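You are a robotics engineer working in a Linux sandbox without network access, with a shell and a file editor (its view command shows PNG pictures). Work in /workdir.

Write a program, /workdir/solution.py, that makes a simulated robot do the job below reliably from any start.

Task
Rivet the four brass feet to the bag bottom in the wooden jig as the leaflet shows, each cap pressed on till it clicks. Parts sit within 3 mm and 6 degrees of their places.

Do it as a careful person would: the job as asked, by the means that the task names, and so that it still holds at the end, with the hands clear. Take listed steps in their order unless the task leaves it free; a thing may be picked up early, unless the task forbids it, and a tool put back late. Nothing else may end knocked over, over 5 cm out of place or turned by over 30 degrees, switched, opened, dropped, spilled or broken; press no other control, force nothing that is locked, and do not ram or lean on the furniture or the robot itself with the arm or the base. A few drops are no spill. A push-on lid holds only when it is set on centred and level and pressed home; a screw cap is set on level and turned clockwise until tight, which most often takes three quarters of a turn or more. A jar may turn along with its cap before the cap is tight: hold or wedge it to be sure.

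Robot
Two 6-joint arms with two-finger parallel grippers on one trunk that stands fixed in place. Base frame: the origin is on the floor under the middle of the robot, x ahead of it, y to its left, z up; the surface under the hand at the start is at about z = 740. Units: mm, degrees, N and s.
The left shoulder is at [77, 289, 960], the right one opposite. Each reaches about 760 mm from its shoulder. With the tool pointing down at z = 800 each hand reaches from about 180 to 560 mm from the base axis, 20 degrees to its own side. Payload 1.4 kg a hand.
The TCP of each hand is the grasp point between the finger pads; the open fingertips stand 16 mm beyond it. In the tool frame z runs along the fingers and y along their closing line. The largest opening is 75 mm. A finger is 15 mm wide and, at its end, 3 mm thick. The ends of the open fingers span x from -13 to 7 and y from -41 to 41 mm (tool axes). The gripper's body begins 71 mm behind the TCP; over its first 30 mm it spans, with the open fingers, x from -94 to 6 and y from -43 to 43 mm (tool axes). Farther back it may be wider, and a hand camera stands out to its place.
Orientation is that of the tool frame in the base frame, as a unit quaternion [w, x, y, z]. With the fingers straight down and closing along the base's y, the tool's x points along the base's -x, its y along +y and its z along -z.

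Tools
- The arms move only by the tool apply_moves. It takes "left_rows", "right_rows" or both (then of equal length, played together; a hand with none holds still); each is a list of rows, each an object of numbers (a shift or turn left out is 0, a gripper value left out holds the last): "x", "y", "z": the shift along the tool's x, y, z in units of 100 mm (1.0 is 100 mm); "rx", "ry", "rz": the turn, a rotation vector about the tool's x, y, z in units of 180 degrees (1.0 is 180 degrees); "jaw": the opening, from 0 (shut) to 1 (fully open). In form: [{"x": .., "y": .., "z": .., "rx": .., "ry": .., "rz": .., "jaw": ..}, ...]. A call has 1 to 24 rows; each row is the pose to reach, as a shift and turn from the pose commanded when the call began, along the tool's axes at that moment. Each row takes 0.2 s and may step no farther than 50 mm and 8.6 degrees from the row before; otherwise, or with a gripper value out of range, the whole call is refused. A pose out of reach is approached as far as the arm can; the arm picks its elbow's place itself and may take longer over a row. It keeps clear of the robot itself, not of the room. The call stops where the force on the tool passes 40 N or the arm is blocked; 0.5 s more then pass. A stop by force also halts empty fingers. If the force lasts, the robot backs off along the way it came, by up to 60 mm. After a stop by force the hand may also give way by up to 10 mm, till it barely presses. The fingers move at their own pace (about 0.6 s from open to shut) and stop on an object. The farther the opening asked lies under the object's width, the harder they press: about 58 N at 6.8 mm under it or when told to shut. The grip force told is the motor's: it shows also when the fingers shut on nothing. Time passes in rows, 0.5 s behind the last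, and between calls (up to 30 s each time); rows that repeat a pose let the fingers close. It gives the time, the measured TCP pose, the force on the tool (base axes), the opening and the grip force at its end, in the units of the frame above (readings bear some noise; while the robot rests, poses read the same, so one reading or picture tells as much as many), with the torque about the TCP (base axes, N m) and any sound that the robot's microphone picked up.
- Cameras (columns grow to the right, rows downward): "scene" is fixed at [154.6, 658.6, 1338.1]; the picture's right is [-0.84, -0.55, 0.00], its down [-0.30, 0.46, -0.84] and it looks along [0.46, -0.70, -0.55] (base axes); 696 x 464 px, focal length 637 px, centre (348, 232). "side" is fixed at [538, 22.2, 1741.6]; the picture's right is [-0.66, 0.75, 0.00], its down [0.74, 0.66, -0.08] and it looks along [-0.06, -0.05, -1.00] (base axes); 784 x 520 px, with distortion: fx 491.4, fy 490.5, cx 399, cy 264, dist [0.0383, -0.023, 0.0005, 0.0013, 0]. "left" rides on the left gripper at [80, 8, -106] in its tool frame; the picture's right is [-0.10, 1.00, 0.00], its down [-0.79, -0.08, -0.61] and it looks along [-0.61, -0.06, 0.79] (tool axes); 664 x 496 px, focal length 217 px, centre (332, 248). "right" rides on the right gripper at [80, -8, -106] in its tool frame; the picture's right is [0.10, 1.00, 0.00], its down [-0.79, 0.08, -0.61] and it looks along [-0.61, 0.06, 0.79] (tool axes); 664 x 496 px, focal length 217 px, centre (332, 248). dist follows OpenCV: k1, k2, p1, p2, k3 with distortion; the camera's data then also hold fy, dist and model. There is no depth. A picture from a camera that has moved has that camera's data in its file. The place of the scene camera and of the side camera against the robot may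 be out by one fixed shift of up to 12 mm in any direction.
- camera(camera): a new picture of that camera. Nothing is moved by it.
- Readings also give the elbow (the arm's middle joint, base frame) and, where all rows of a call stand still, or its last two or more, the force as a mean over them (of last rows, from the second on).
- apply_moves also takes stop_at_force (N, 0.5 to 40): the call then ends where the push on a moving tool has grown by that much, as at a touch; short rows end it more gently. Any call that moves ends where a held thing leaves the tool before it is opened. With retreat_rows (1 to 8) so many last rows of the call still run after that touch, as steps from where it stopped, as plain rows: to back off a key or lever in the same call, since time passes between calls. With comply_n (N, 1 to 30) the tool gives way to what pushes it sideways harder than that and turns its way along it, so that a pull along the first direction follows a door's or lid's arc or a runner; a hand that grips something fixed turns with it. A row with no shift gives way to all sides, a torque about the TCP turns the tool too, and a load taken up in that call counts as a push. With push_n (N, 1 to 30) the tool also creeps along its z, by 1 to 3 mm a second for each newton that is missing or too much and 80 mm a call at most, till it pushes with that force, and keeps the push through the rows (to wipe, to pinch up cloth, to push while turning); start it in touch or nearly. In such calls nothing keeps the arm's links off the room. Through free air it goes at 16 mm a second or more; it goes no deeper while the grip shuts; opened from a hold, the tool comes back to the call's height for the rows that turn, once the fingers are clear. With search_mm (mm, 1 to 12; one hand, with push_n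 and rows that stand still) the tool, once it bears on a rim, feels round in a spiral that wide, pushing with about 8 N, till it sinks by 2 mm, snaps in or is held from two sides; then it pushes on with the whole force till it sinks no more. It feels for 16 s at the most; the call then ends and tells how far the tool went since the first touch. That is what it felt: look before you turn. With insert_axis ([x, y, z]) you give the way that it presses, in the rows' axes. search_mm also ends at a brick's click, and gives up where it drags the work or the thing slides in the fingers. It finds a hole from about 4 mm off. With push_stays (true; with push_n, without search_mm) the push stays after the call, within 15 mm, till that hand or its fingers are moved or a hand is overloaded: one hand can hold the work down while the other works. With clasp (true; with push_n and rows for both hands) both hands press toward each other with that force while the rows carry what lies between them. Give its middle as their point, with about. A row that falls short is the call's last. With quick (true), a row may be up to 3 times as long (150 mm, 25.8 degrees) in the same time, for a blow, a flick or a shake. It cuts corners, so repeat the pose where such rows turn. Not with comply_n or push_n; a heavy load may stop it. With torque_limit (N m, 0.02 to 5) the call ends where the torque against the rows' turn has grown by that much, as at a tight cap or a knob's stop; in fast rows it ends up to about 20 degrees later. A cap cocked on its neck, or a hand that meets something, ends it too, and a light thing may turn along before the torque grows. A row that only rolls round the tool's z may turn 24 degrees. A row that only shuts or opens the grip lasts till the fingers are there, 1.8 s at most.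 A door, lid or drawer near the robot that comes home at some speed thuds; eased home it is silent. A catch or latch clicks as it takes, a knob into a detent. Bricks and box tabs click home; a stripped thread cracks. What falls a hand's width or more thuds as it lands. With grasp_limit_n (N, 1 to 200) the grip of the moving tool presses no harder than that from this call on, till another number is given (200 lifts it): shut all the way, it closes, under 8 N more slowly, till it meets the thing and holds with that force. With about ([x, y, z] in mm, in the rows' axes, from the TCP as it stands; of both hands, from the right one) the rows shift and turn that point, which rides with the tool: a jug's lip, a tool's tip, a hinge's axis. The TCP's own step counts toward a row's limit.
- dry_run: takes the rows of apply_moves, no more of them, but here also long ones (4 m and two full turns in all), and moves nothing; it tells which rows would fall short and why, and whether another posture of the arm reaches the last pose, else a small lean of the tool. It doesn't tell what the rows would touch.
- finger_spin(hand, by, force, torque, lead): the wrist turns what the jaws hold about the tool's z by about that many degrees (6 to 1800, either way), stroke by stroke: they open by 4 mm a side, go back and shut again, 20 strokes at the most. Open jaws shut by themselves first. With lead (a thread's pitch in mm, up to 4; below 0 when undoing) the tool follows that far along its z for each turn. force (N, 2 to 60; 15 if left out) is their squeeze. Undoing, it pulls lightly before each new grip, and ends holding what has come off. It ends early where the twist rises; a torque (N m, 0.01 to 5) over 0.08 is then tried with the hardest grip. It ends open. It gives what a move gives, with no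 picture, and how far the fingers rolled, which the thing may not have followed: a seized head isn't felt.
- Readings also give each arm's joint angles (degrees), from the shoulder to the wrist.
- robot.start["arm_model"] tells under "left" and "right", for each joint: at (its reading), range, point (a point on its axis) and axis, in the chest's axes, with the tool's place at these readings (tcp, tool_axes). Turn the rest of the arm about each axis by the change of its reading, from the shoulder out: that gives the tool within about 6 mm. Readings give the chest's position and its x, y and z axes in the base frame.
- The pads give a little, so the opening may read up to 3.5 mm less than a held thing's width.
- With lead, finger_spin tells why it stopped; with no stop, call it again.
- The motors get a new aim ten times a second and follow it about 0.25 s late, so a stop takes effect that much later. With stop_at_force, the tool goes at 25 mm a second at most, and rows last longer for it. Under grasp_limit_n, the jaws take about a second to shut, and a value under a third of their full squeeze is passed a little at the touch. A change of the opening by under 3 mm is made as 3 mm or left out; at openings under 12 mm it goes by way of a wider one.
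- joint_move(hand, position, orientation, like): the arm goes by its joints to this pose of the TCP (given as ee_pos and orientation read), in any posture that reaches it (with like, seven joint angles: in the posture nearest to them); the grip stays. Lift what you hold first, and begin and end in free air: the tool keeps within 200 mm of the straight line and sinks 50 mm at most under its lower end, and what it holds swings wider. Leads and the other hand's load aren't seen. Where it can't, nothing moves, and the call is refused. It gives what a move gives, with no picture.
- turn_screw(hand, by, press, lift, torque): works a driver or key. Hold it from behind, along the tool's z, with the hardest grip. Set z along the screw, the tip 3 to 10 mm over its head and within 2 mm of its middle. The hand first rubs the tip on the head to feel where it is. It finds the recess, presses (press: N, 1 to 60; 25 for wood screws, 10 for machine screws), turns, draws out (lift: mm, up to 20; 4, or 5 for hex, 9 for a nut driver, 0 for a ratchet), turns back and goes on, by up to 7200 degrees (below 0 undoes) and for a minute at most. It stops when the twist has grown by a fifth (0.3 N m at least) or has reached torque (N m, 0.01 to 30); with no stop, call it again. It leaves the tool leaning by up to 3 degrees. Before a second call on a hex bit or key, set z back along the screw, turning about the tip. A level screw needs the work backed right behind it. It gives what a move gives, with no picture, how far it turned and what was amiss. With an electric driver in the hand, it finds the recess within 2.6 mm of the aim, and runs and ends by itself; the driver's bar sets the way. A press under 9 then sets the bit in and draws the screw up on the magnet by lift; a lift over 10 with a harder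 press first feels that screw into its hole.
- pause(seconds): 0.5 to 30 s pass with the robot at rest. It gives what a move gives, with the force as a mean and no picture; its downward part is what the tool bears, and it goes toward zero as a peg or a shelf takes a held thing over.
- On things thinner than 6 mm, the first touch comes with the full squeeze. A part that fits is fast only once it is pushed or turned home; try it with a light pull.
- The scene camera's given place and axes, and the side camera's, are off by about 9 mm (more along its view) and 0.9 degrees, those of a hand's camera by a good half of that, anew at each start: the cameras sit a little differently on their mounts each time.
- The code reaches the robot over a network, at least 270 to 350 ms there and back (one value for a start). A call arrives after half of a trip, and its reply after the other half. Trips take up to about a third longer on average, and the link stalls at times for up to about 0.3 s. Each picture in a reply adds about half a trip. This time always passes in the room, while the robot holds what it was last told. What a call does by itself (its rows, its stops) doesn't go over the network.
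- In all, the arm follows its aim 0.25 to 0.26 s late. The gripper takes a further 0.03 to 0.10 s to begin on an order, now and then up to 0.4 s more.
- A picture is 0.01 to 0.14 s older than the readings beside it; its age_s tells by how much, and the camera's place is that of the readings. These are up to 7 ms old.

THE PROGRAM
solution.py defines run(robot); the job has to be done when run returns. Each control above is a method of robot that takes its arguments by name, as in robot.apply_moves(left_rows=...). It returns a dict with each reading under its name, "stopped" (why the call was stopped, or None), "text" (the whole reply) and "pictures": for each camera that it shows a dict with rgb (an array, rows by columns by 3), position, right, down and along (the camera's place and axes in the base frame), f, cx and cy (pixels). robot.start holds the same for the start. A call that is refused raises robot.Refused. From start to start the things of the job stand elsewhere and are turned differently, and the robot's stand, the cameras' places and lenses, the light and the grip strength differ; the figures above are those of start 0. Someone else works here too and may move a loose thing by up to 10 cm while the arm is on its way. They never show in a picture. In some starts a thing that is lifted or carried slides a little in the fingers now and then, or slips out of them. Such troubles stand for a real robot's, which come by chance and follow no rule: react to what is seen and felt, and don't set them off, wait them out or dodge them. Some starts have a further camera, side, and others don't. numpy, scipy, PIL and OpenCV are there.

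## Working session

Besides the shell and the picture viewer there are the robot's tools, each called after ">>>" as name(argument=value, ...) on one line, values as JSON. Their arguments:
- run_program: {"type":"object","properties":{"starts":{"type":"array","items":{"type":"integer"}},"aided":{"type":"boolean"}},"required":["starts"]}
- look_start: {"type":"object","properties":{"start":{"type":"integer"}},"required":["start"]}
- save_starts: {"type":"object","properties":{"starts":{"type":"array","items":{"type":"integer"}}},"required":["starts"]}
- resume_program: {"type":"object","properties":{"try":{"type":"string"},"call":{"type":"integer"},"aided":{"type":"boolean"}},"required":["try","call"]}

Start 0 reads:
t: 0.0
left_ee_pos: [319.1, 102.3, 957.7]
left_orientation: [0.001, -0.002, 1.0, 0.002]
left_ft_force: [0.1, 0.6, -0.3]
left_moment: [0.0, 0.01, 0.03]
left_grip_width: 75.0
left_grip_force: 0.1
left_joint angles: [33.2, 19.9, 0.0, 86.1, 74.0, 90.3, 33.4]
left_elbow: [152.2, 240.0, 1208.0]
right_ee_pos: [348.2, -185.8, 957.6]
right_orientation: [-0.001, 0.001, 1.0, 0.001]
right_ft_force: [0.0, 0.3, 0.0]
right_moment: [0.0, -0.01, -0.03]
right_grip_width: 75.0
right_grip_force: 0.0
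right_joint angles: [18.9, 17.6, 0.0, 89.4, 73.1, 89.8, 19.0]
right_elbow: [154.0, -267.9, 1211.9]
chest position: [-0.1, 0.1, 959.9]
chest axes: [[1.0, 0.0, 0.0], [0.0, 1.0, 0.0], [0.0, 0.0, 1.0]]
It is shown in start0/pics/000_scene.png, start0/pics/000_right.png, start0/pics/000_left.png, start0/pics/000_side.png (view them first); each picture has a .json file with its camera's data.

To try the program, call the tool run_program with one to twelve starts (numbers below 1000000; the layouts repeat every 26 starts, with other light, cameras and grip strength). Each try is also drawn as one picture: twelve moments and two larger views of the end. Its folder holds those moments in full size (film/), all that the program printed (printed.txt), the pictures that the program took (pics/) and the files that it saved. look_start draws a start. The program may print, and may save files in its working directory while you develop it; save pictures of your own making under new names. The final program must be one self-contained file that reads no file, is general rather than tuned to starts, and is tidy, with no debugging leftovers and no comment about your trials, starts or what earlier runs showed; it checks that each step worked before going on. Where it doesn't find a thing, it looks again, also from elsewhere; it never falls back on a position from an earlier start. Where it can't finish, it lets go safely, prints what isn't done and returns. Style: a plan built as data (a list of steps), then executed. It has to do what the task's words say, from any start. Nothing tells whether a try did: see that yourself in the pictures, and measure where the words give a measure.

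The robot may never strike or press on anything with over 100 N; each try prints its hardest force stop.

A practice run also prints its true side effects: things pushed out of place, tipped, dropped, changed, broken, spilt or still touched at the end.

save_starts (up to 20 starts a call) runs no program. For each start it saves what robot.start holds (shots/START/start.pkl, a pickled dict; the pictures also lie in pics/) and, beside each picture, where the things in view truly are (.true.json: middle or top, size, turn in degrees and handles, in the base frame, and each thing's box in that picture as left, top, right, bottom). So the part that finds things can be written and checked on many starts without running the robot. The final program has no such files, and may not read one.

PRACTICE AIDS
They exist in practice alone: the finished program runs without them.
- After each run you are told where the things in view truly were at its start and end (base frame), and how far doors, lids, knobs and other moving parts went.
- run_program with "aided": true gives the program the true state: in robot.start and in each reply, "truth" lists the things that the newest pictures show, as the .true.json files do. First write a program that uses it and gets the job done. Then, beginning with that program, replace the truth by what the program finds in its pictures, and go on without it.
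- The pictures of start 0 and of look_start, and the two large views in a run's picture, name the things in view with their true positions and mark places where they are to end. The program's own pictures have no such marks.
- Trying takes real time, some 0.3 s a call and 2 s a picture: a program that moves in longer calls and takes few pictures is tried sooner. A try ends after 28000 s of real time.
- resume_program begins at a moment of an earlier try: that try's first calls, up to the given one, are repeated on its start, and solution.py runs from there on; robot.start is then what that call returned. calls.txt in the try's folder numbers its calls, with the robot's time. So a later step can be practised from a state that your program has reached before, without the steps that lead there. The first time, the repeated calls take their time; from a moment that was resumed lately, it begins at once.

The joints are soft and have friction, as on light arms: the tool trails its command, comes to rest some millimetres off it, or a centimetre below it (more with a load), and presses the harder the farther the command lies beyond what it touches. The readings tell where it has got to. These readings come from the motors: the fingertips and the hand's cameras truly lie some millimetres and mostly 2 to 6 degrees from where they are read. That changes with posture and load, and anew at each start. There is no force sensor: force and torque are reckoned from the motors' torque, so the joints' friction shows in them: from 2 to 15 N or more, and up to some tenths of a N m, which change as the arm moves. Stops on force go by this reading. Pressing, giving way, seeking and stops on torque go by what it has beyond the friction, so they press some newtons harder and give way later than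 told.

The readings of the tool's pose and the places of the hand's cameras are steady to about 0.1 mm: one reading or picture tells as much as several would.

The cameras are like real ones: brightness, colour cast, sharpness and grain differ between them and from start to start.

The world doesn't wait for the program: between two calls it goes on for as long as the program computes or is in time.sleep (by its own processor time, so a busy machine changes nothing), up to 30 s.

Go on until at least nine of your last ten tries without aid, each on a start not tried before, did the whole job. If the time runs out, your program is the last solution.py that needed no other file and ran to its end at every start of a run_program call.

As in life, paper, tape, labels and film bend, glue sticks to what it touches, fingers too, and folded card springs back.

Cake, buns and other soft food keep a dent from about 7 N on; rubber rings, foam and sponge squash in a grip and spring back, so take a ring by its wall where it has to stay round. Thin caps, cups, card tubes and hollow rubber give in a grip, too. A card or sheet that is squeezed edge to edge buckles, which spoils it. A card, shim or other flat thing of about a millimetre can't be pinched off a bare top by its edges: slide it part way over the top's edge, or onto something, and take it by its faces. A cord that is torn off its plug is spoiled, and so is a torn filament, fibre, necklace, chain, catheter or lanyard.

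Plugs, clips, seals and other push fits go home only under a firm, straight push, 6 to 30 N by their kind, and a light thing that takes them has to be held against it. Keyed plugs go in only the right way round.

```bash
cd /workdir; ls -laR . | head -50; for f in start0/pics/*.json; do echo $f; cat $f; echo; done; nproc; free -g; python3 -V; pip list 2>/dev/null
```

```text
.:
total 16
drwxr-xr-x  4 agent agent 4096 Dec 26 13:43 .
drwxr-xr-x 22 root  root  4096 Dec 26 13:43 ..
drwxr-xr-x  2 agent agent 4096 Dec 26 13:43 pics
drwxr-xr-x  3 agent agent 4096 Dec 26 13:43 start0

./pics:
total 8
drwxr-xr-x 2 agent agent 4096 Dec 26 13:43 .
drwxr-xr-x 4 agent agent 4096 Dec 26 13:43 ..

./start0:
total 12
drwxr-xr-x 3 agent agent 4096 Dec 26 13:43 .
drwxr-xr-x 4 agent agent 4096 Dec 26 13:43 ..
drwxr-xr-x 2 agent agent 4096 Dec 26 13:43 pics

./start0/pics:
total 1784
drwxr-xr-x 2 agent agent   4096 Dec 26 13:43 .
drwxr-xr-x 3 agent agent   4096 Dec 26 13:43 ..
-rw-r--r-- 1 agent agent    196 Jan  1  1970 000_left.json
-rw-r--r-- 1 agent agent 371838 Jan  1  1970 000_left.png
-rw-r--r-- 1 agent agent    197 Jan  1  1970 000_right.json
-rw-r--r-- 1 agent agent 427761 Jan  1  1970 000_right.png
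-rw-r--r-- 1 agent agent    197 Jan  1  1970 000_scene.json
-rw-r--r-- 1 agent agent 452606 Jan  1  1970 000_scene.png
-rw-r--r-- 1 agent agent    269 Jan  1  1970 000_side.json
-rw-r--r-- 1 agent agent 543911 Jan  1  1970 000_side.png
start0/pics/000_left.json
{"position": [238.8, 110.0, 1063.2], "right": [0.0944, 0.9955, 0.0056], "down": [0.7854, -0.078, 0.6141], "along": [0.6118, -0.0535, -0.7893], "f": 217.0, "cx": 332.0, "cy": 248.0, "age_s": 0.124}
start0/pics/000_right.json
{"position": [269.5, -193.5, 1063.7], "right": [-0.0961, 0.9954, 0.0038], "down": [0.7875, 0.0737, 0.6119], "along": [0.6087, 0.0619, -0.7909], "f": 217.0, "cx": 332.0, "cy": 248.0, "age_s": 0.113}
start0/pics/000_scene.json
{"position": [154.6, 658.6, 1338.1], "right": [-0.8374, -0.5465, 0.0], "down": [-0.2979, 0.4565, -0.8384], "along": [0.4582, -0.7021, -0.5451], "f": 637.4, "cx": 348.0, "cy": 232.0, "age_s": 0.115}
start0/pics/000_side.json
{"position": [538.0, 22.2, 1741.6], "right": [-0.6647, 0.7471, 0.0], "down": [0.745, 0.6628, -0.0753], "along": [-0.0562, -0.05, -0.9972], "f": 491.4, "cx": 399.0, "cy": 264.0, "fy": 490.5, "dist": [0.0383, -0.023, 0.0005, 0.0013, 0], "model": "radial", "age_s": 0.112}
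2
               total        used        free      shared  buff/cache   available
Mem:               3           0           3           0           0           3
Swap:              0           0           0
Python 3.13.15
```

View /workdir/start0/pics/000_scene.png

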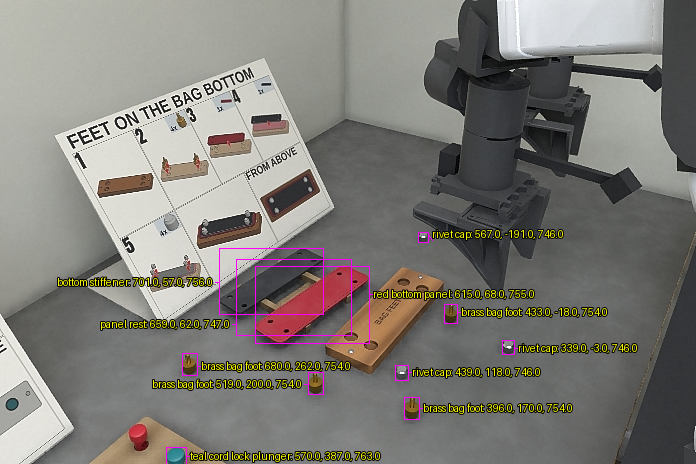

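View /workdir/start0/pics/000_right.png

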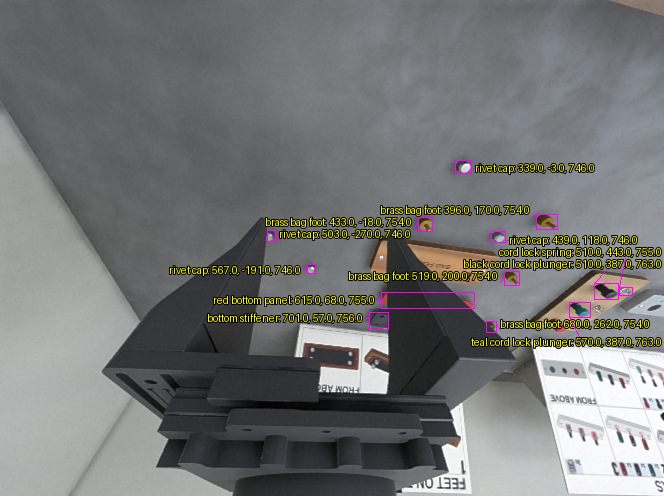

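View /workdir/start0/pics/000_left.png

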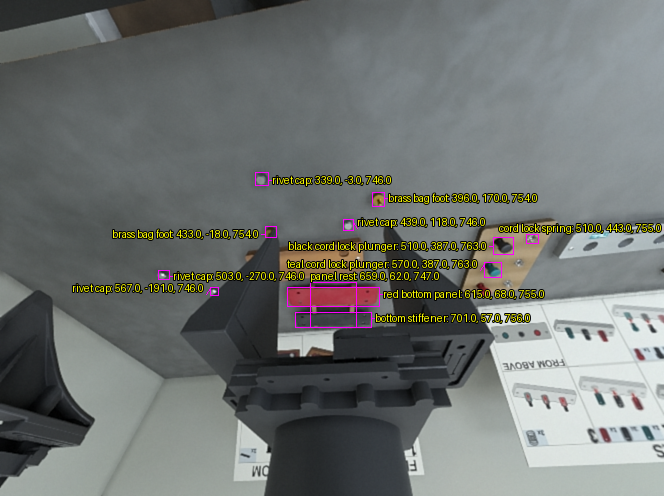

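View /workdir/start0/pics/000_side.png

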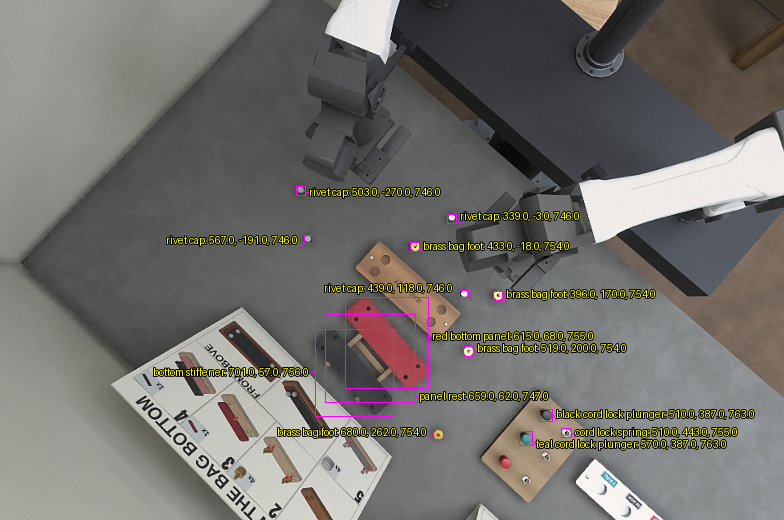

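>>> save_starts(starts=[0,1,2,3,4,5,6,7,8,9,10,11,12,13,14,15,16,17,18,19])

```text
shots/0: start.pkl, pics/000_scene.true.json, pics/000_right.true.json, pics/000_left.true.json, pics/000_side.true.json
shots/1: start.pkl, pics/000_scene.true.json, pics/000_right.true.json, pics/000_left.true.json, pics/000_side.true.json
shots/2: start.pkl, pics/000_scene.true.json, pics/000_right.true.json, pics/000_left.true.json, pics/000_side.true.json
shots/3: start.pkl, pics/000_scene.true.json, pics/000_right.true.json, pics/000_left.true.json, pics/000_side.true.json
shots/4: start.pkl, pics/000_scene.true.json, pics/000_right.true.json, pics/000_left.true.json, pics/000_side.true.json
shots/5: start.pkl, pics/000_scene.true.json, pics/000_right.true.json, pics/000_left.true.json, pics/000_side.true.json
shots/6: start.pkl, pics/000_scene.true.json, pics/000_right.true.json, pics/000_left.true.json, pics/000_side.true.json
shots/7: start.pkl, pics/000_scene.true.json, pics/000_right.true.json, pics/000_left.true.json, pics/000_side.true.json
shots/8: start.pkl, pics/000_scene.true.json, pics/000_right.true.json, pics/000_left.true.json, pics/000_side.true.json
shots/9: start.pkl, pics/000_scene.true.json, pics/000_right.true.json, pics/000_left.true.json, pics/000_side.true.json
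shots/10: start.pkl, pics/000_scene.true.json, pics/000_right.true.json, pics/000_left.true.json, pics/000_side.true.json
shots/11: start.pkl, pics/000_scene.true.json, pics/000_right.true.json, pics/000_left.true.json, pics/000_side.true.json
shots/12: start.pkl, pics/000_scene.true.json, pics/000_right.true.json, pics/000_left.true.json, pics/000_side.true.json
shots/13: start.pkl, pics/000_scene.true.json, pics/000_right.true.json, pics/000_left.true.json, pics/000_side.true.json
shots/14: start.pkl, pics/000_scene.true.json, pics/000_right.true.json, pics/000_left.true.json, pics/000_side.true.json
shots/15: start.pkl, pics/000_scene.true.json, pics/000_right.true.json, pics/000_left.true.json, pics/000_side.true.json
shots/16: start.pkl, pics/000_scene.true.json, pics/000_right.true.json, pics/000_left.true.json, pics/000_side.true.json
shots/17: start.pkl, pics/000_scene.true.json, pics/000_right.true.json, pics/000_left.true.json, pics/000_side.true.json
shots/18: start.pkl, pics/000_scene.true.json, pics/000_right.true.json, pics/000_left.true.json, pics/000_side.true.json
shots/19: start.pkl, pics/000_scene.true.json, pics/000_right.true.json, pics/000_left.true.json, pics/000_side.true.json
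```

>>> save_starts(starts=[20,21,22,23,24,25])

```text
shots/20: start.pkl, pics/000_scene.true.json, pics/000_right.true.json, pics/000_left.true.json, pics/000_side.true.json
shots/21: start.pkl, pics/000_scene.true.json, pics/000_right.true.json, pics/000_left.true.json, pics/000_side.true.json
shots/22: start.pkl, pics/000_scene.true.json, pics/000_right.true.json, pics/000_left.true.json, pics/000_side.true.json
shots/23: start.pkl, pics/000_scene.true.json, pics/000_right.true.json, pics/000_left.true.json, pics/000_side.true.json
shots/24: start.pkl, pics/000_scene.true.json, pics/000_right.true.json, pics/000_left.true.json, pics/000_side.true.json
shots/25: start.pkl, pics/000_scene.true.json, pics/000_right.true.json, pics/000_left.true.json, pics/000_side.true.json
```

```bash
cd /workdir; ls shots/0 shots/0/pics; cat shots/0/pics/000_scene.true.json; echo; cat shots/0/pics/000_side.true.json; echo; python3 -c "
import pickle,pprint
s=pickle.load(open('shots/0/start.pkl','rb'))
for k,v in s.items():
    if k=='pictures':
        for c,p in v.items(): print(c,{a:(b.shape if a=='rgb' else b) for a,b in p.items()})
    else: print(k,':',v)
"; python3 -c "import cv2,scipy,numpy;print(cv2.__version__,scipy.__version__,numpy.__version__)"; python3 -c "import matplotlib"; python3 -c "import torch"; python3 -c "import sklearn"; which gcc g++
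```

```text
shots/0:
pics
start.pkl

shots/0/pics:
000_left.json
000_left.png
000_left.true.json
000_right.json
000_right.png
000_right.true.json
000_scene.json
000_scene.png
000_scene.true.json
000_side.json
000_side.png
000_side.true.json
{"time_s": 0.0, "things": [{"name": "red bottom panel", "centre": [615.0, 68.0, 755.0], "size": [200.0, 58.0, 3.0], "yaw": -97.0, "tilt": 0, "foot_top_z": [754.0, 757.0], "box": [255, 266, 369, 343]}, {"name": "bottom stiffener", "centre": [701.0, 57.0, 756.0], "size": [184.0, 50.0, 4.0], "yaw": -97.0, "tilt": 0, "foot_top_z": [754.0, 758.0], "box": [219, 248, 323, 314]}, {"name": "brass bag foot", "centre": [396.0, 170.0, 754.0], "size": [18.0, 18.0, 29.0], "yaw": -100.0, "tilt": 0, "foot_top_z": [740.0, 769.0], "box": [404, 397, 419, 419]}, {"name": "brass bag foot", "centre": [680.0, 262.0, 754.0], "size": [18.0, 18.0, 29.0], "yaw": 159.0, "tilt": 0, "foot_top_z": [740.0, 769.0], "box": [182, 353, 197, 375]}, {"name": "brass bag foot", "centre": [433.0, -18.0, 754.0], "size": [18.0, 18.0, 29.0], "yaw": 15.0, "tilt": 0, "foot_top_z": [740.0, 769.0], "box": [444, 304, 457, 323]}, {"name": "brass bag foot", "centre": [519.0, 200.0, 754.0], "size": [18.0, 18.0, 29.0], "yaw": 34.0, "tilt": 0, "foot_top_z": [740.0, 769.0], "box": [308, 372, 323, 394]}, {"name": "rivet cap", "centre": [339.0, -3.0, 746.0], "size": [16.0, 16.0, 12.0], "yaw": -67.0, "tilt": 0, "foot_top_z": [740.0, 752.0], "box": [502, 340, 514, 354]}, {"name": "rivet cap", "centre": [567.0, -191.0, 746.0], "size": [16.0, 16.0, 12.0], "yaw": -108.0, "tilt": 0, "foot_top_z": [740.0, 752.0], "box": [418, 232, 428, 242]}, {"name": "rivet cap", "centre": [503.0, -270.0, 746.0], "size": [16.0, 16.0, 12.0], "yaw": -178.0, "tilt": 0, "foot_top_z": [740.0, 752.0]}, {"name": "rivet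 cap", "centre": [439.0, 118.0, 746.0], "size": [16.0, 16.0, 12.0], "yaw": -165.0, "tilt": 0, "foot_top_z": [740.0, 752.0], "box": [395, 365, 408, 380]}, {"name": "black cord lock plunger", "centre": [510.0, 387.0, 763.0], "size": [20.0, 20.0, 30.0], "yaw": -90.0, "tilt": 0, "foot_top_z": [748.0, 778.0]}, {"name": "panel rest", "centre": [659.0, 62.0, 747.0], "size": [100.0, 150.0, 14.0], "yaw": -97.0, "tilt": 0, "foot_top_z": [740.0, 754.0], "box": [236, 259, 351, 335]}, {"name": "teal cord lock plunger", "centre": [570.0, 387.0, 763.0], "size": [20.0, 20.0, 30.0], "yaw": -90.0, "tilt": 0, "foot_top_z": [748.0, 778.0], "box": [166, 447, 186, 464]}, {"name": "cord lock spring", "centre": [510.0, 443.0, 755.0], "size": [12.0, 12.0, 14.0], "yaw": -90.0, "tilt": 0, "foot_top_z": [748.0, 762.0]}]}
{"time_s": 0.0, "things": [{"name": "red bottom panel", "centre": [615.0, 68.0, 755.0], "size": [200.0, 58.0, 3.0], "yaw": -97.0, "tilt": 0, "foot_top_z": [754.0, 757.0], "box": [345, 297, 428, 388]}, {"name": "bottom stiffener", "centre": [701.0, 57.0, 756.0], "size": [184.0, 50.0, 4.0], "yaw": -97.0, "tilt": 0, "foot_top_z": [754.0, 758.0], "box": [315, 329, 393, 416]}, {"name": "brass bag foot", "centre": [396.0, 170.0, 754.0], "size": [18.0, 18.0, 29.0], "yaw": -100.0, "tilt": 0, "foot_top_z": [740.0, 769.0], "box": [493, 291, 502, 300]}, {"name": "brass bag foot", "centre": [680.0, 262.0, 754.0], "size": [18.0, 18.0, 29.0], "yaw": 159.0, "tilt": 0, "foot_top_z": [740.0, 769.0], "box": [433, 429, 443, 439]}, {"name": "brass bag foot", "centre": [433.0, -18.0, 754.0], "size": [18.0, 18.0, 29.0], "yaw": 15.0, "tilt": 0, "foot_top_z": [740.0, 769.0], "box": [410, 242, 419, 251]}, {"name": "brass bag foot", "centre": [519.0, 200.0, 754.0], "size": [18.0, 18.0, 29.0], "yaw": 34.0, "tilt":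 0, "foot_top_z": [740.0, 769.0], "box": [463, 346, 473, 356]}, {"name": "rivet cap", "centre": [339.0, -3.0, 746.0], "size": [16.0, 16.0, 12.0], "yaw": -67.0, "tilt": 0, "foot_top_z": [740.0, 752.0], "box": [447, 214, 456, 223]}, {"name": "rivet cap", "centre": [567.0, -191.0, 746.0], "size": [16.0, 16.0, 12.0], "yaw": -108.0, "tilt": 0, "foot_top_z": [740.0, 752.0], "box": [304, 235, 313, 243]}, {"name": "rivet cap", "centre": [503.0, -270.0, 746.0], "size": [16.0, 16.0, 12.0], "yaw": -178.0, "tilt": 0, "foot_top_z": [740.0, 752.0], "box": [296, 186, 305, 195]}, {"name": "rivet cap", "centre": [439.0, 118.0, 746.0], "size": [16.0, 16.0, 12.0], "yaw": -165.0, "tilt": 0, "foot_top_z": [740.0, 752.0], "box": [459, 290, 468, 297]}, {"name": "black cord lock plunger", "centre": [510.0, 387.0, 763.0], "size": [20.0, 20.0, 30.0], "yaw": -90.0, "tilt": 0, "foot_top_z": [748.0, 778.0], "box": [539, 409, 552, 421]}, {"name": "panel rest", "centre": [659.0, 62.0, 747.0], "size": [100.0, 150.0, 14.0], "yaw": -97.0, "tilt": 0, "foot_top_z": [740.0, 754.0], "box": [325, 314, 415, 402]}, {"name": "teal cord lock plunger", "centre": [570.0, 387.0, 763.0], "size": [20.0, 20.0, 30.0], "yaw": -90.0, "tilt": 0, "foot_top_z": [748.0, 778.0], "box": [519, 431, 532, 445]}, {"name": "cord lock spring", "centre": [510.0, 443.0, 755.0], "size": [12.0, 12.0, 14.0], "yaw": -90.0, "tilt": 0, "foot_top_z": [748.0, 762.0], "box": [561, 428, 571, 437]}]}
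stopped : None
text : t: 0.0
left_ee_pos: [319.1, 102.3, 957.7]
left_orientation: [0.001, -0.002, 1.0, 0.002]
left_ft_force: [0.1, 0.6, -0.3]
left_moment: [0.0, 0.01, 0.03]
left_grip_width: 75.0
left_grip_force: 0.1
left_joint angles: [33.2, 19.9, 0.0, 86.1, 74.0, 90.3, 33.4]
left_elbow: [152.2, 240.0, 1208.0]
right_ee_pos: [348.2, -185.8, 957.6]
right_orientation: [-0.001, 0.001, 1.0, 0.001]
right_ft_force: [0.0, 0.3, 0.0]
right_moment: [0.0, -0.01, -0.03]
right_grip_width: 75.0
right_grip_force: 0.0
right_joint angles: [18.9, 17.6, 0.0, 89.4, 73.1, 89.8, 19.0]
right_elbow: [154.0, -267.9, 1211.9]
chest position: [-0.1, 0.1, 959.9]
chest axes: [[1.0, 0.0, 0.0], [0.0, 1.0, 0.0], [0.0, 0.0, 1.0]]
t : 0.0
left_ee_pos : [319.1, 102.3, 957.7]
left_orientation : [0.001, -0.002, 1.0, 0.002]
left_ft_force : [0.1, 0.6, -0.3]
left_moment : [0.0, 0.01, 0.03]
left_grip_width : 75.0
left_grip_force : 0.1
left_joint angles : [33.2, 19.9, 0.0, 86.1, 74.0, 90.3, 33.4]
left_elbow : [152.2, 240.0, 1208.0]
right_ee_pos : [348.2, -185.8, 957.6]
right_orientation : [-0.001, 0.001, 1.0, 0.001]
right_ft_force : [0.0, 0.3, 0.0]
right_moment : [0.0, -0.01, -0.03]
right_grip_width : 75.0
right_grip_force : 0.0
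right_joint angles : [18.9, 17.6, 0.0, 89.4, 73.1, 89.8, 19.0]
right_elbow : [154.0, -267.9, 1211.9]
chest position : [-0.1, 0.1, 959.9]
chest axes : [[1.0, 0.0, 0.0], [0.0, 1.0, 0.0], [0.0, 0.0, 1.0]]
scene {'position': array([ 154.6,  658.6, 1338.1]), 'right': array([-0.8374, -0.5465,  0.    ]), 'down': array([-0.2979,  0.4565, -0.8384]), 'along': array([ 0.4582, -0.7021, -0.5451]), 'f': 637.4, 'cx': 348.0, 'cy': 232.0, 'age_s': 0.115, 'rgb': (464, 696, 3)}
right {'position': array([ 269.5, -193.5, 1063.7]), 'right': array([-0.0961,  0.9954,  0.0038]), 'down': array([0.7875, 0.0737, 0.6119]), 'along': array([ 0.6087,  0.0619, -0.7909]), 'f': 217.0, 'cx': 332.0, 'cy': 248.0, 'age_s': 0.113, 'rgb': (496, 664, 3)}
left {'position': array([ 238.8,  110. , 1063.2]), 'right': array([0.0944, 0.9955, 0.0056]), 'down': array([ 0.7854, -0.078 ,  0.6141]), 'along': array([ 0.6118, -0.0535, -0.7893]), 'f': 217.0, 'cx': 332.0, 'cy': 248.0, 'age_s': 0.124, 'rgb': (496, 664, 3)}
side {'position': array([ 538. ,   22.2, 1741.6]), 'right': array([-0.6647,  0.7471,  0.    ]), 'down': array([ 0.745 ,  0.6628, -0.0753]), 'along': array([-0.0562, -0.05  , -0.9972]), 'f': 491.4, 'cx': 399.0, 'cy': 264.0, 'fy': 490.5, 'dist': array([ 0.0383, -0.023 ,  0.0005,  0.0013,  0.    ]), 'model': 'radial', 'age_s': 0.112, 'rgb': (520, 784, 3)}
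arm_model : {'left': {'at': [33.22, 19.93, 0.0, 86.13, 73.96, 90.25, 33.41], 'range': [[-148.0, 173.0], [-88.0, 118.0], [0.0, 0.0], [2.0, 175.0], [-88.0, 88.0], [2.0, 178.0], [-118.0, 118.0]], 'point': [[60.0, 300.0, -40.9], [76.7, 289.0, 0.0], [76.7, 289.0, 0.0], [152.0, 239.7, 248.2], [362.8, 101.6, 238.1], [395.9, 80.0, 164.0], [362.9, 101.8, 128.8]], 'axis': [[0.0, 0.0, -1.0], [0.5479, 0.8365, 0.0], [0.0, 0.0, 0.0], [0.5479, 0.8365, 0.0], [0.5479, 0.8365, 0.0], [0.8365, -0.5479, -0.0004], [-0.002, -0.0039, 1.0]], 'slides': [False, False, False, False, False, False, False], 'tcp': [319.2, 102.2, -2.3], 'tool_axes': [[-1.0, -0.0032, -0.002], [-0.0032, 1.0, 0.0039], [0.002, 0.0039, -1.0]]}, 'right': {'at': [18.88, 17.56, 0.0, 89.36, 73.12, 89.84, 18.95], 'range': [[-148.0, 173.0], [-88.0, 118.0], [0.0, 0.0], [2.0, 175.0], [-88.0, 88.0], [2.0, 178.0], [-118.0, 118.0]], 'point': [[60.0, -300.0, -40.9], [78.9, -293.5, 0.0], [78.9, -293.5, 0.0], [154.3, -267.7, 251.7], [392.6, -186.2, 237.8], [429.9, -173.5, 163.8], [392.5, -186.2, 128.5]], 'axis': [[0.0, 0.0, 1.0], [-0.3236, 0.9462, 0.0], [0.0, 0.0, 0.0], [-0.3236, 0.9462, 0.0], [-0.3236, 0.9462, 0.0], [-0.9462, -0.3236, 0.0006], [-0.0014, 0.0025, -1.0]], 'slides': [False, False, False, False, False, False, False], 'tcp': [348.3, -185.8, -2.4], 'tool_axes': [[-1.0, 0.0012, 0.0014], [0.0013, 1.0, 0.0025], [-0.0014, 0.0025, -1.0]]}}
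4.12.0 1.16.1 2.3.5Traceback (most recent call last):
  File "<string>", line 1, in <module>
    import matplotlib
ModuleNotFoundError: No module named 'matplotlib'
Traceback (most recent call last):
  File "<string>", line 1, in <module>
    import torch
ModuleNotFoundError: No module named 'torch'
Traceback (most recent call last):
  File "<string>", line 1, in <module>
    import sklearn
ModuleNotFoundError: No module named 'sklearn'
which: no gcc in (/usr/local/sbin:/usr/local/bin:/usr/sbin:/usr/bin:/sbin:/bin)
which: no g++ in (/usr/local/sbin:/usr/local/bin:/usr/sbin:/usr/bin:/sbin:/bin)
```

```bash
cd /workdir; mkdir -p v; cat > common.py <<'E'
import pickle,json,numpy as np,cv2
def load(s): return pickle.load(open(f'/workdir/shots/{s}/start.pkl','rb'))
def truth(s,c='scene'): return json.load(open(f'/workdir/shots/{s}/pics/000_{c}.true.json'))['things']
def save(n,im): cv2.imwrite(f'/workdir/v/{n}.png',im[...,::-1] if im.ndim==3 else im)
def mont(ims,nc):
    h=max(i.shape[0] for i in ims);w=max(i.shape[1] for i in ims)
    nr=(len(ims)+nc-1)//nc
    M=np.zeros((nr*h,nc*w,3),np.uint8)
    for k,i in enumerate(ims):
        if i.ndim==2: i=np.dstack([i]*3)
        M[k//nc*h:k//nc*h+i.shape[0],k%nc*w:k%nc*w+i.shape[1]]=i
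    return M
def lab(im,t):
    im=np.ascontiguousarray(im).copy(); cv2.putText(im,str(t),(4,18),0,0.6,(255,255,0),2); return im
E
python3 -c "
from common import *
s=load(0);im=s['pictures']['scene']['rgb']
save('a',cv2.resize(im[50:380,40:470],None,fx=3.5,fy=3.5,interpolation=cv2.INTER_CUBIC))
for k in range(3):
  save(f'm{k}',mont([lab(load(i)['pictures']['scene']['rgb'],i) for i in range(k*9,min(26,k*9+9))],3))
for i in range(26):
  s=load(i);print(i,list(s['pictures']),s['left_ee_pos'],s['right_ee_pos'],s['chest position'],s['pictures']['scene']['position'],s['pictures']['scene']['f'],s['pictures']['scene']['rgb'].shape,s['pictures']['left']['f'],s['pictures']['left']['rgb'].shape, s['pictures']['side']['position'] if 'side' in s['pictures'] else '')
"
```

```text
0 ['scene', 'right', 'left', 'side'] [319.1, 102.3, 957.7] [348.2, -185.8, 957.6] [-0.1, 0.1, 959.9] [ 154.6  658.6 1338.1] 637.4 (464, 696, 3) 217.0 (496, 664, 3) [ 538.    22.2 1741.6]
1 ['scene', 'right', 'left', 'side'] [351.8, 177.8, 958.1] [317.2, -104.8, 958.2] [0.1, 0.1, 960.1] [ 182.8  756.8 1353.1] 637.4 (464, 696, 3) 217.0 (496, 664, 3) [ 501.2  138.5 1771.6]
2 ['scene', 'right', 'left', 'side'] [292.9, 161.4, 992.3] [303.8, -138.4, 958.3] [-0.0, -0.0, 959.9] [ 244.2  700.5 1334.4] 637.4 (464, 696, 3) 217.0 (496, 664, 3) [ 270.9   -5.2 1713.8]
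3 ['scene', 'right', 'left', 'side'] [268.6, 457.0, 986.9] [255.4, -470.8, 992.7] [-0.0, 0.0, 960.1] [ 156.5 -484.6 1671.8] 637.4 (464, 696, 3) 217.0 (496, 664, 3) [ 101.2   19.6 2160.5]
4 ['scene', 'right', 'left', 'side'] [227.7, 496.0, 986.1] [287.1, -422.5, 954.8] [0.0, -0.1, 960.0] [ 160.   527.7 1674.1] 637.4 (464, 696, 3) 217.0 (496, 664, 3) [ 237.3  -89.3 1833.5]
5 ['scene', 'right', 'left', 'side'] [302.3, 136.9, 984.2] [319.4, -532.2, 956.9] [0.1, 0.0, 959.8] [ 748.   735.1 1698.8] 637.4 (464, 696, 3) 217.0 (496, 664, 3) [ 231.2 -323.4 1746.8]
6 ['scene', 'right', 'left', 'side'] [301.2, 141.5, 957.6] [297.4, -150.1, 1011.6] [0.0, 0.1, 960.0] [ 536.  -496.4 1571.7] 629.4 (464, 696, 3) 217.0 (496, 664, 3) [ 231.1  209.6 1666.8]
7 ['scene', 'right', 'left', 'side'] [317.9, 102.1, 986.2] [248.6, -477.6, 987.7] [0.2, -0.2, 960.1] [ 793.6  428.6 1447. ] 574.8 (464, 696, 3) 217.0 (496, 664, 3) [ 245.4 -359.6 1704.1]
8 ['scene', 'right', 'left', 'side'] [266.6, 60.8, 993.3] [349.5, -182.9, 957.7] [0.0, -0.0, 960.0] [ 775.6  334.8 1523.1] 553.2 (464, 696, 3) 217.0 (496, 664, 3) [ 271.9 -235.  1709.7]
9 ['scene', 'right', 'left', 'side'] [276.7, 187.3, 1026.4] [320.9, -93.0, 957.8] [0.1, -0.0, 960.1] [ -62.1  582.2 1328.4] 637.4 (464, 696, 3) 217.0 (496, 664, 3) [ 160.4 -157.2 1657.2]
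10 ['scene', 'right', 'left', 'side'] [291.4, 162.0, 1026.3] [310.4, -124.6, 958.2] [0.0, 0.1, 959.9] [ 121.5  610.2 1308.3] 637.4 (464, 696, 3) 217.0 (496, 664, 3) [ 244.  -135.8 1713. ]
11 ['scene', 'right', 'left', 'side'] [356.2, 170.2, 957.9] [262.2, -463.4, 957.4] [-0.2, -0.1, 959.9] [ 526.1  625.4 1389.1] 577.6 (464, 696, 3) 217.0 (496, 664, 3) [ 271.5 -126.  1777.4]
12 ['scene', 'right', 'left', 'side'] [290.8, 414.1, 956.2] [326.1, -222.8, 983.8] [0.1, 0.1, 959.8] [ 547.1  756.6 1340.8] 637.4 (464, 696, 3) 217.0 (496, 664, 3) [ 196.4  180.8 1727.7]
13 ['scene', 'right', 'left', 'side'] [281.4, 433.8, 1009.8] [291.2, -164.1, 988.9] [0.0, 0.0, 960.0] [ 471.   770.  1541.8] 637.4 (464, 696, 3) 217.0 (496, 664, 3) [ 116.1  256.5 1805.6]
14 ['scene', 'right', 'left', 'side'] [349.4, 490.8, 956.4] [241.8, -484.3, 991.9] [-0.1, 0.0, 959.9] [ 227.8  506.7 1706.1] 637.4 (464, 696, 3) 217.0 (496, 664, 3) [ 282.7 -233.2 1833.3]
15 ['scene', 'right', 'left', 'side'] [320.5, 231.6, 958.3] [264.9, -64.2, 1014.5] [0.0, 0.1, 959.9] [ 241.5  722.4 1300.4] 633.0 (464, 696, 3) 217.0 (496, 664, 3) [ 107.8  -10.2 2034. ]
16 ['scene', 'right', 'left', 'side'] [267.7, 450.2, 990.5] [289.8, -165.4, 1025.0] [-0.1, 0.0, 959.9] [ 616.4  574.6 1597.1] 629.1 (464, 696, 3) 217.0 (496, 664, 3) [ 281.3   89.9 1742.6]
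17 ['scene', 'right', 'left', 'side'] [301.0, 395.1, 955.8] [291.6, -304.3, 1008.5] [-0.0, 0.2, 960.1] [ 765.5  678.7 1396.3] 637.4 (464, 696, 3) 217.0 (496, 664, 3) [ 239.6  209.4 1767.6]
18 ['scene', 'right', 'left', 'side'] [318.7, 97.3, 958.4] [303.0, -138.7, 1006.5] [-0.0, 0.0, 960.2] [ 724.1 -424.3 1534.3] 499.8 (464, 696, 3) 217.0 (496, 664, 3) [ 263.3  192.9 1685.4]
19 ['scene', 'right', 'left', 'side'] [259.0, 462.8, 1006.9] [312.9, -115.0, 957.6] [0.1, 0.1, 959.9] [ 272.   624.9 1582.2] 637.4 (464, 696, 3) 217.0 (496, 664, 3) [ 186.5   49.8 1766.7]
20 ['scene', 'right', 'left', 'side'] [264.6, 64.2, 1001.0] [327.7, -218.4, 958.2] [-0.1, 0.2, 959.9] [ 222.6  603.3 1327.2] 637.4 (464, 696, 3) 217.0 (496, 664, 3) [ 337.8   15.1 1749.4]
21 ['scene', 'right', 'left', 'side'] [322.9, 82.4, 958.7] [281.9, -179.6, 1003.7] [-0.0, -0.0, 960.0] [ 700.6  473.8 1393.9] 512.1 (464, 696, 3) 217.0 (496, 664, 3) [ 278.8 -223.  1727.5]
22 ['scene', 'right', 'left', 'side'] [267.9, 452.3, 997.5] [296.5, -153.9, 984.7] [0.0, -0.0, 959.7] [ 623.5  661.  1510.6] 605.7 (464, 696, 3) 217.0 (496, 664, 3) [ 238.6  -69.8 1762.2]
23 ['scene', 'right', 'left', 'side'] [351.7, 182.0, 957.7] [260.5, -460.6, 996.5] [0.1, 0.0, 959.9] [ 856.9  538.1 1366.7] 564.0 (464, 696, 3) 217.0 (496, 664, 3) [ 262.9 -219.7 1776.4]
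24 ['scene', 'right', 'left', 'side'] [268.4, 450.6, 978.5] [311.0, -118.6, 958.3] [-0.0, 0.0, 960.0] [ 804.7  534.2 1580.9] 610.1 (464, 696, 3) 217.0 (496, 664, 3) [ 191.6  342.9 1765.7]
25 ['scene', 'right', 'left', 'side'] [306.2, 252.4, 998.7] [290.5, -415.5, 985.8] [-0.0, 0.1, 960.1] [ 566.9  478.7 1602.8] 619.5 (464, 696, 3) 217.0 (496, 664, 3) [ 271.5 -331.7 1774.3]
```

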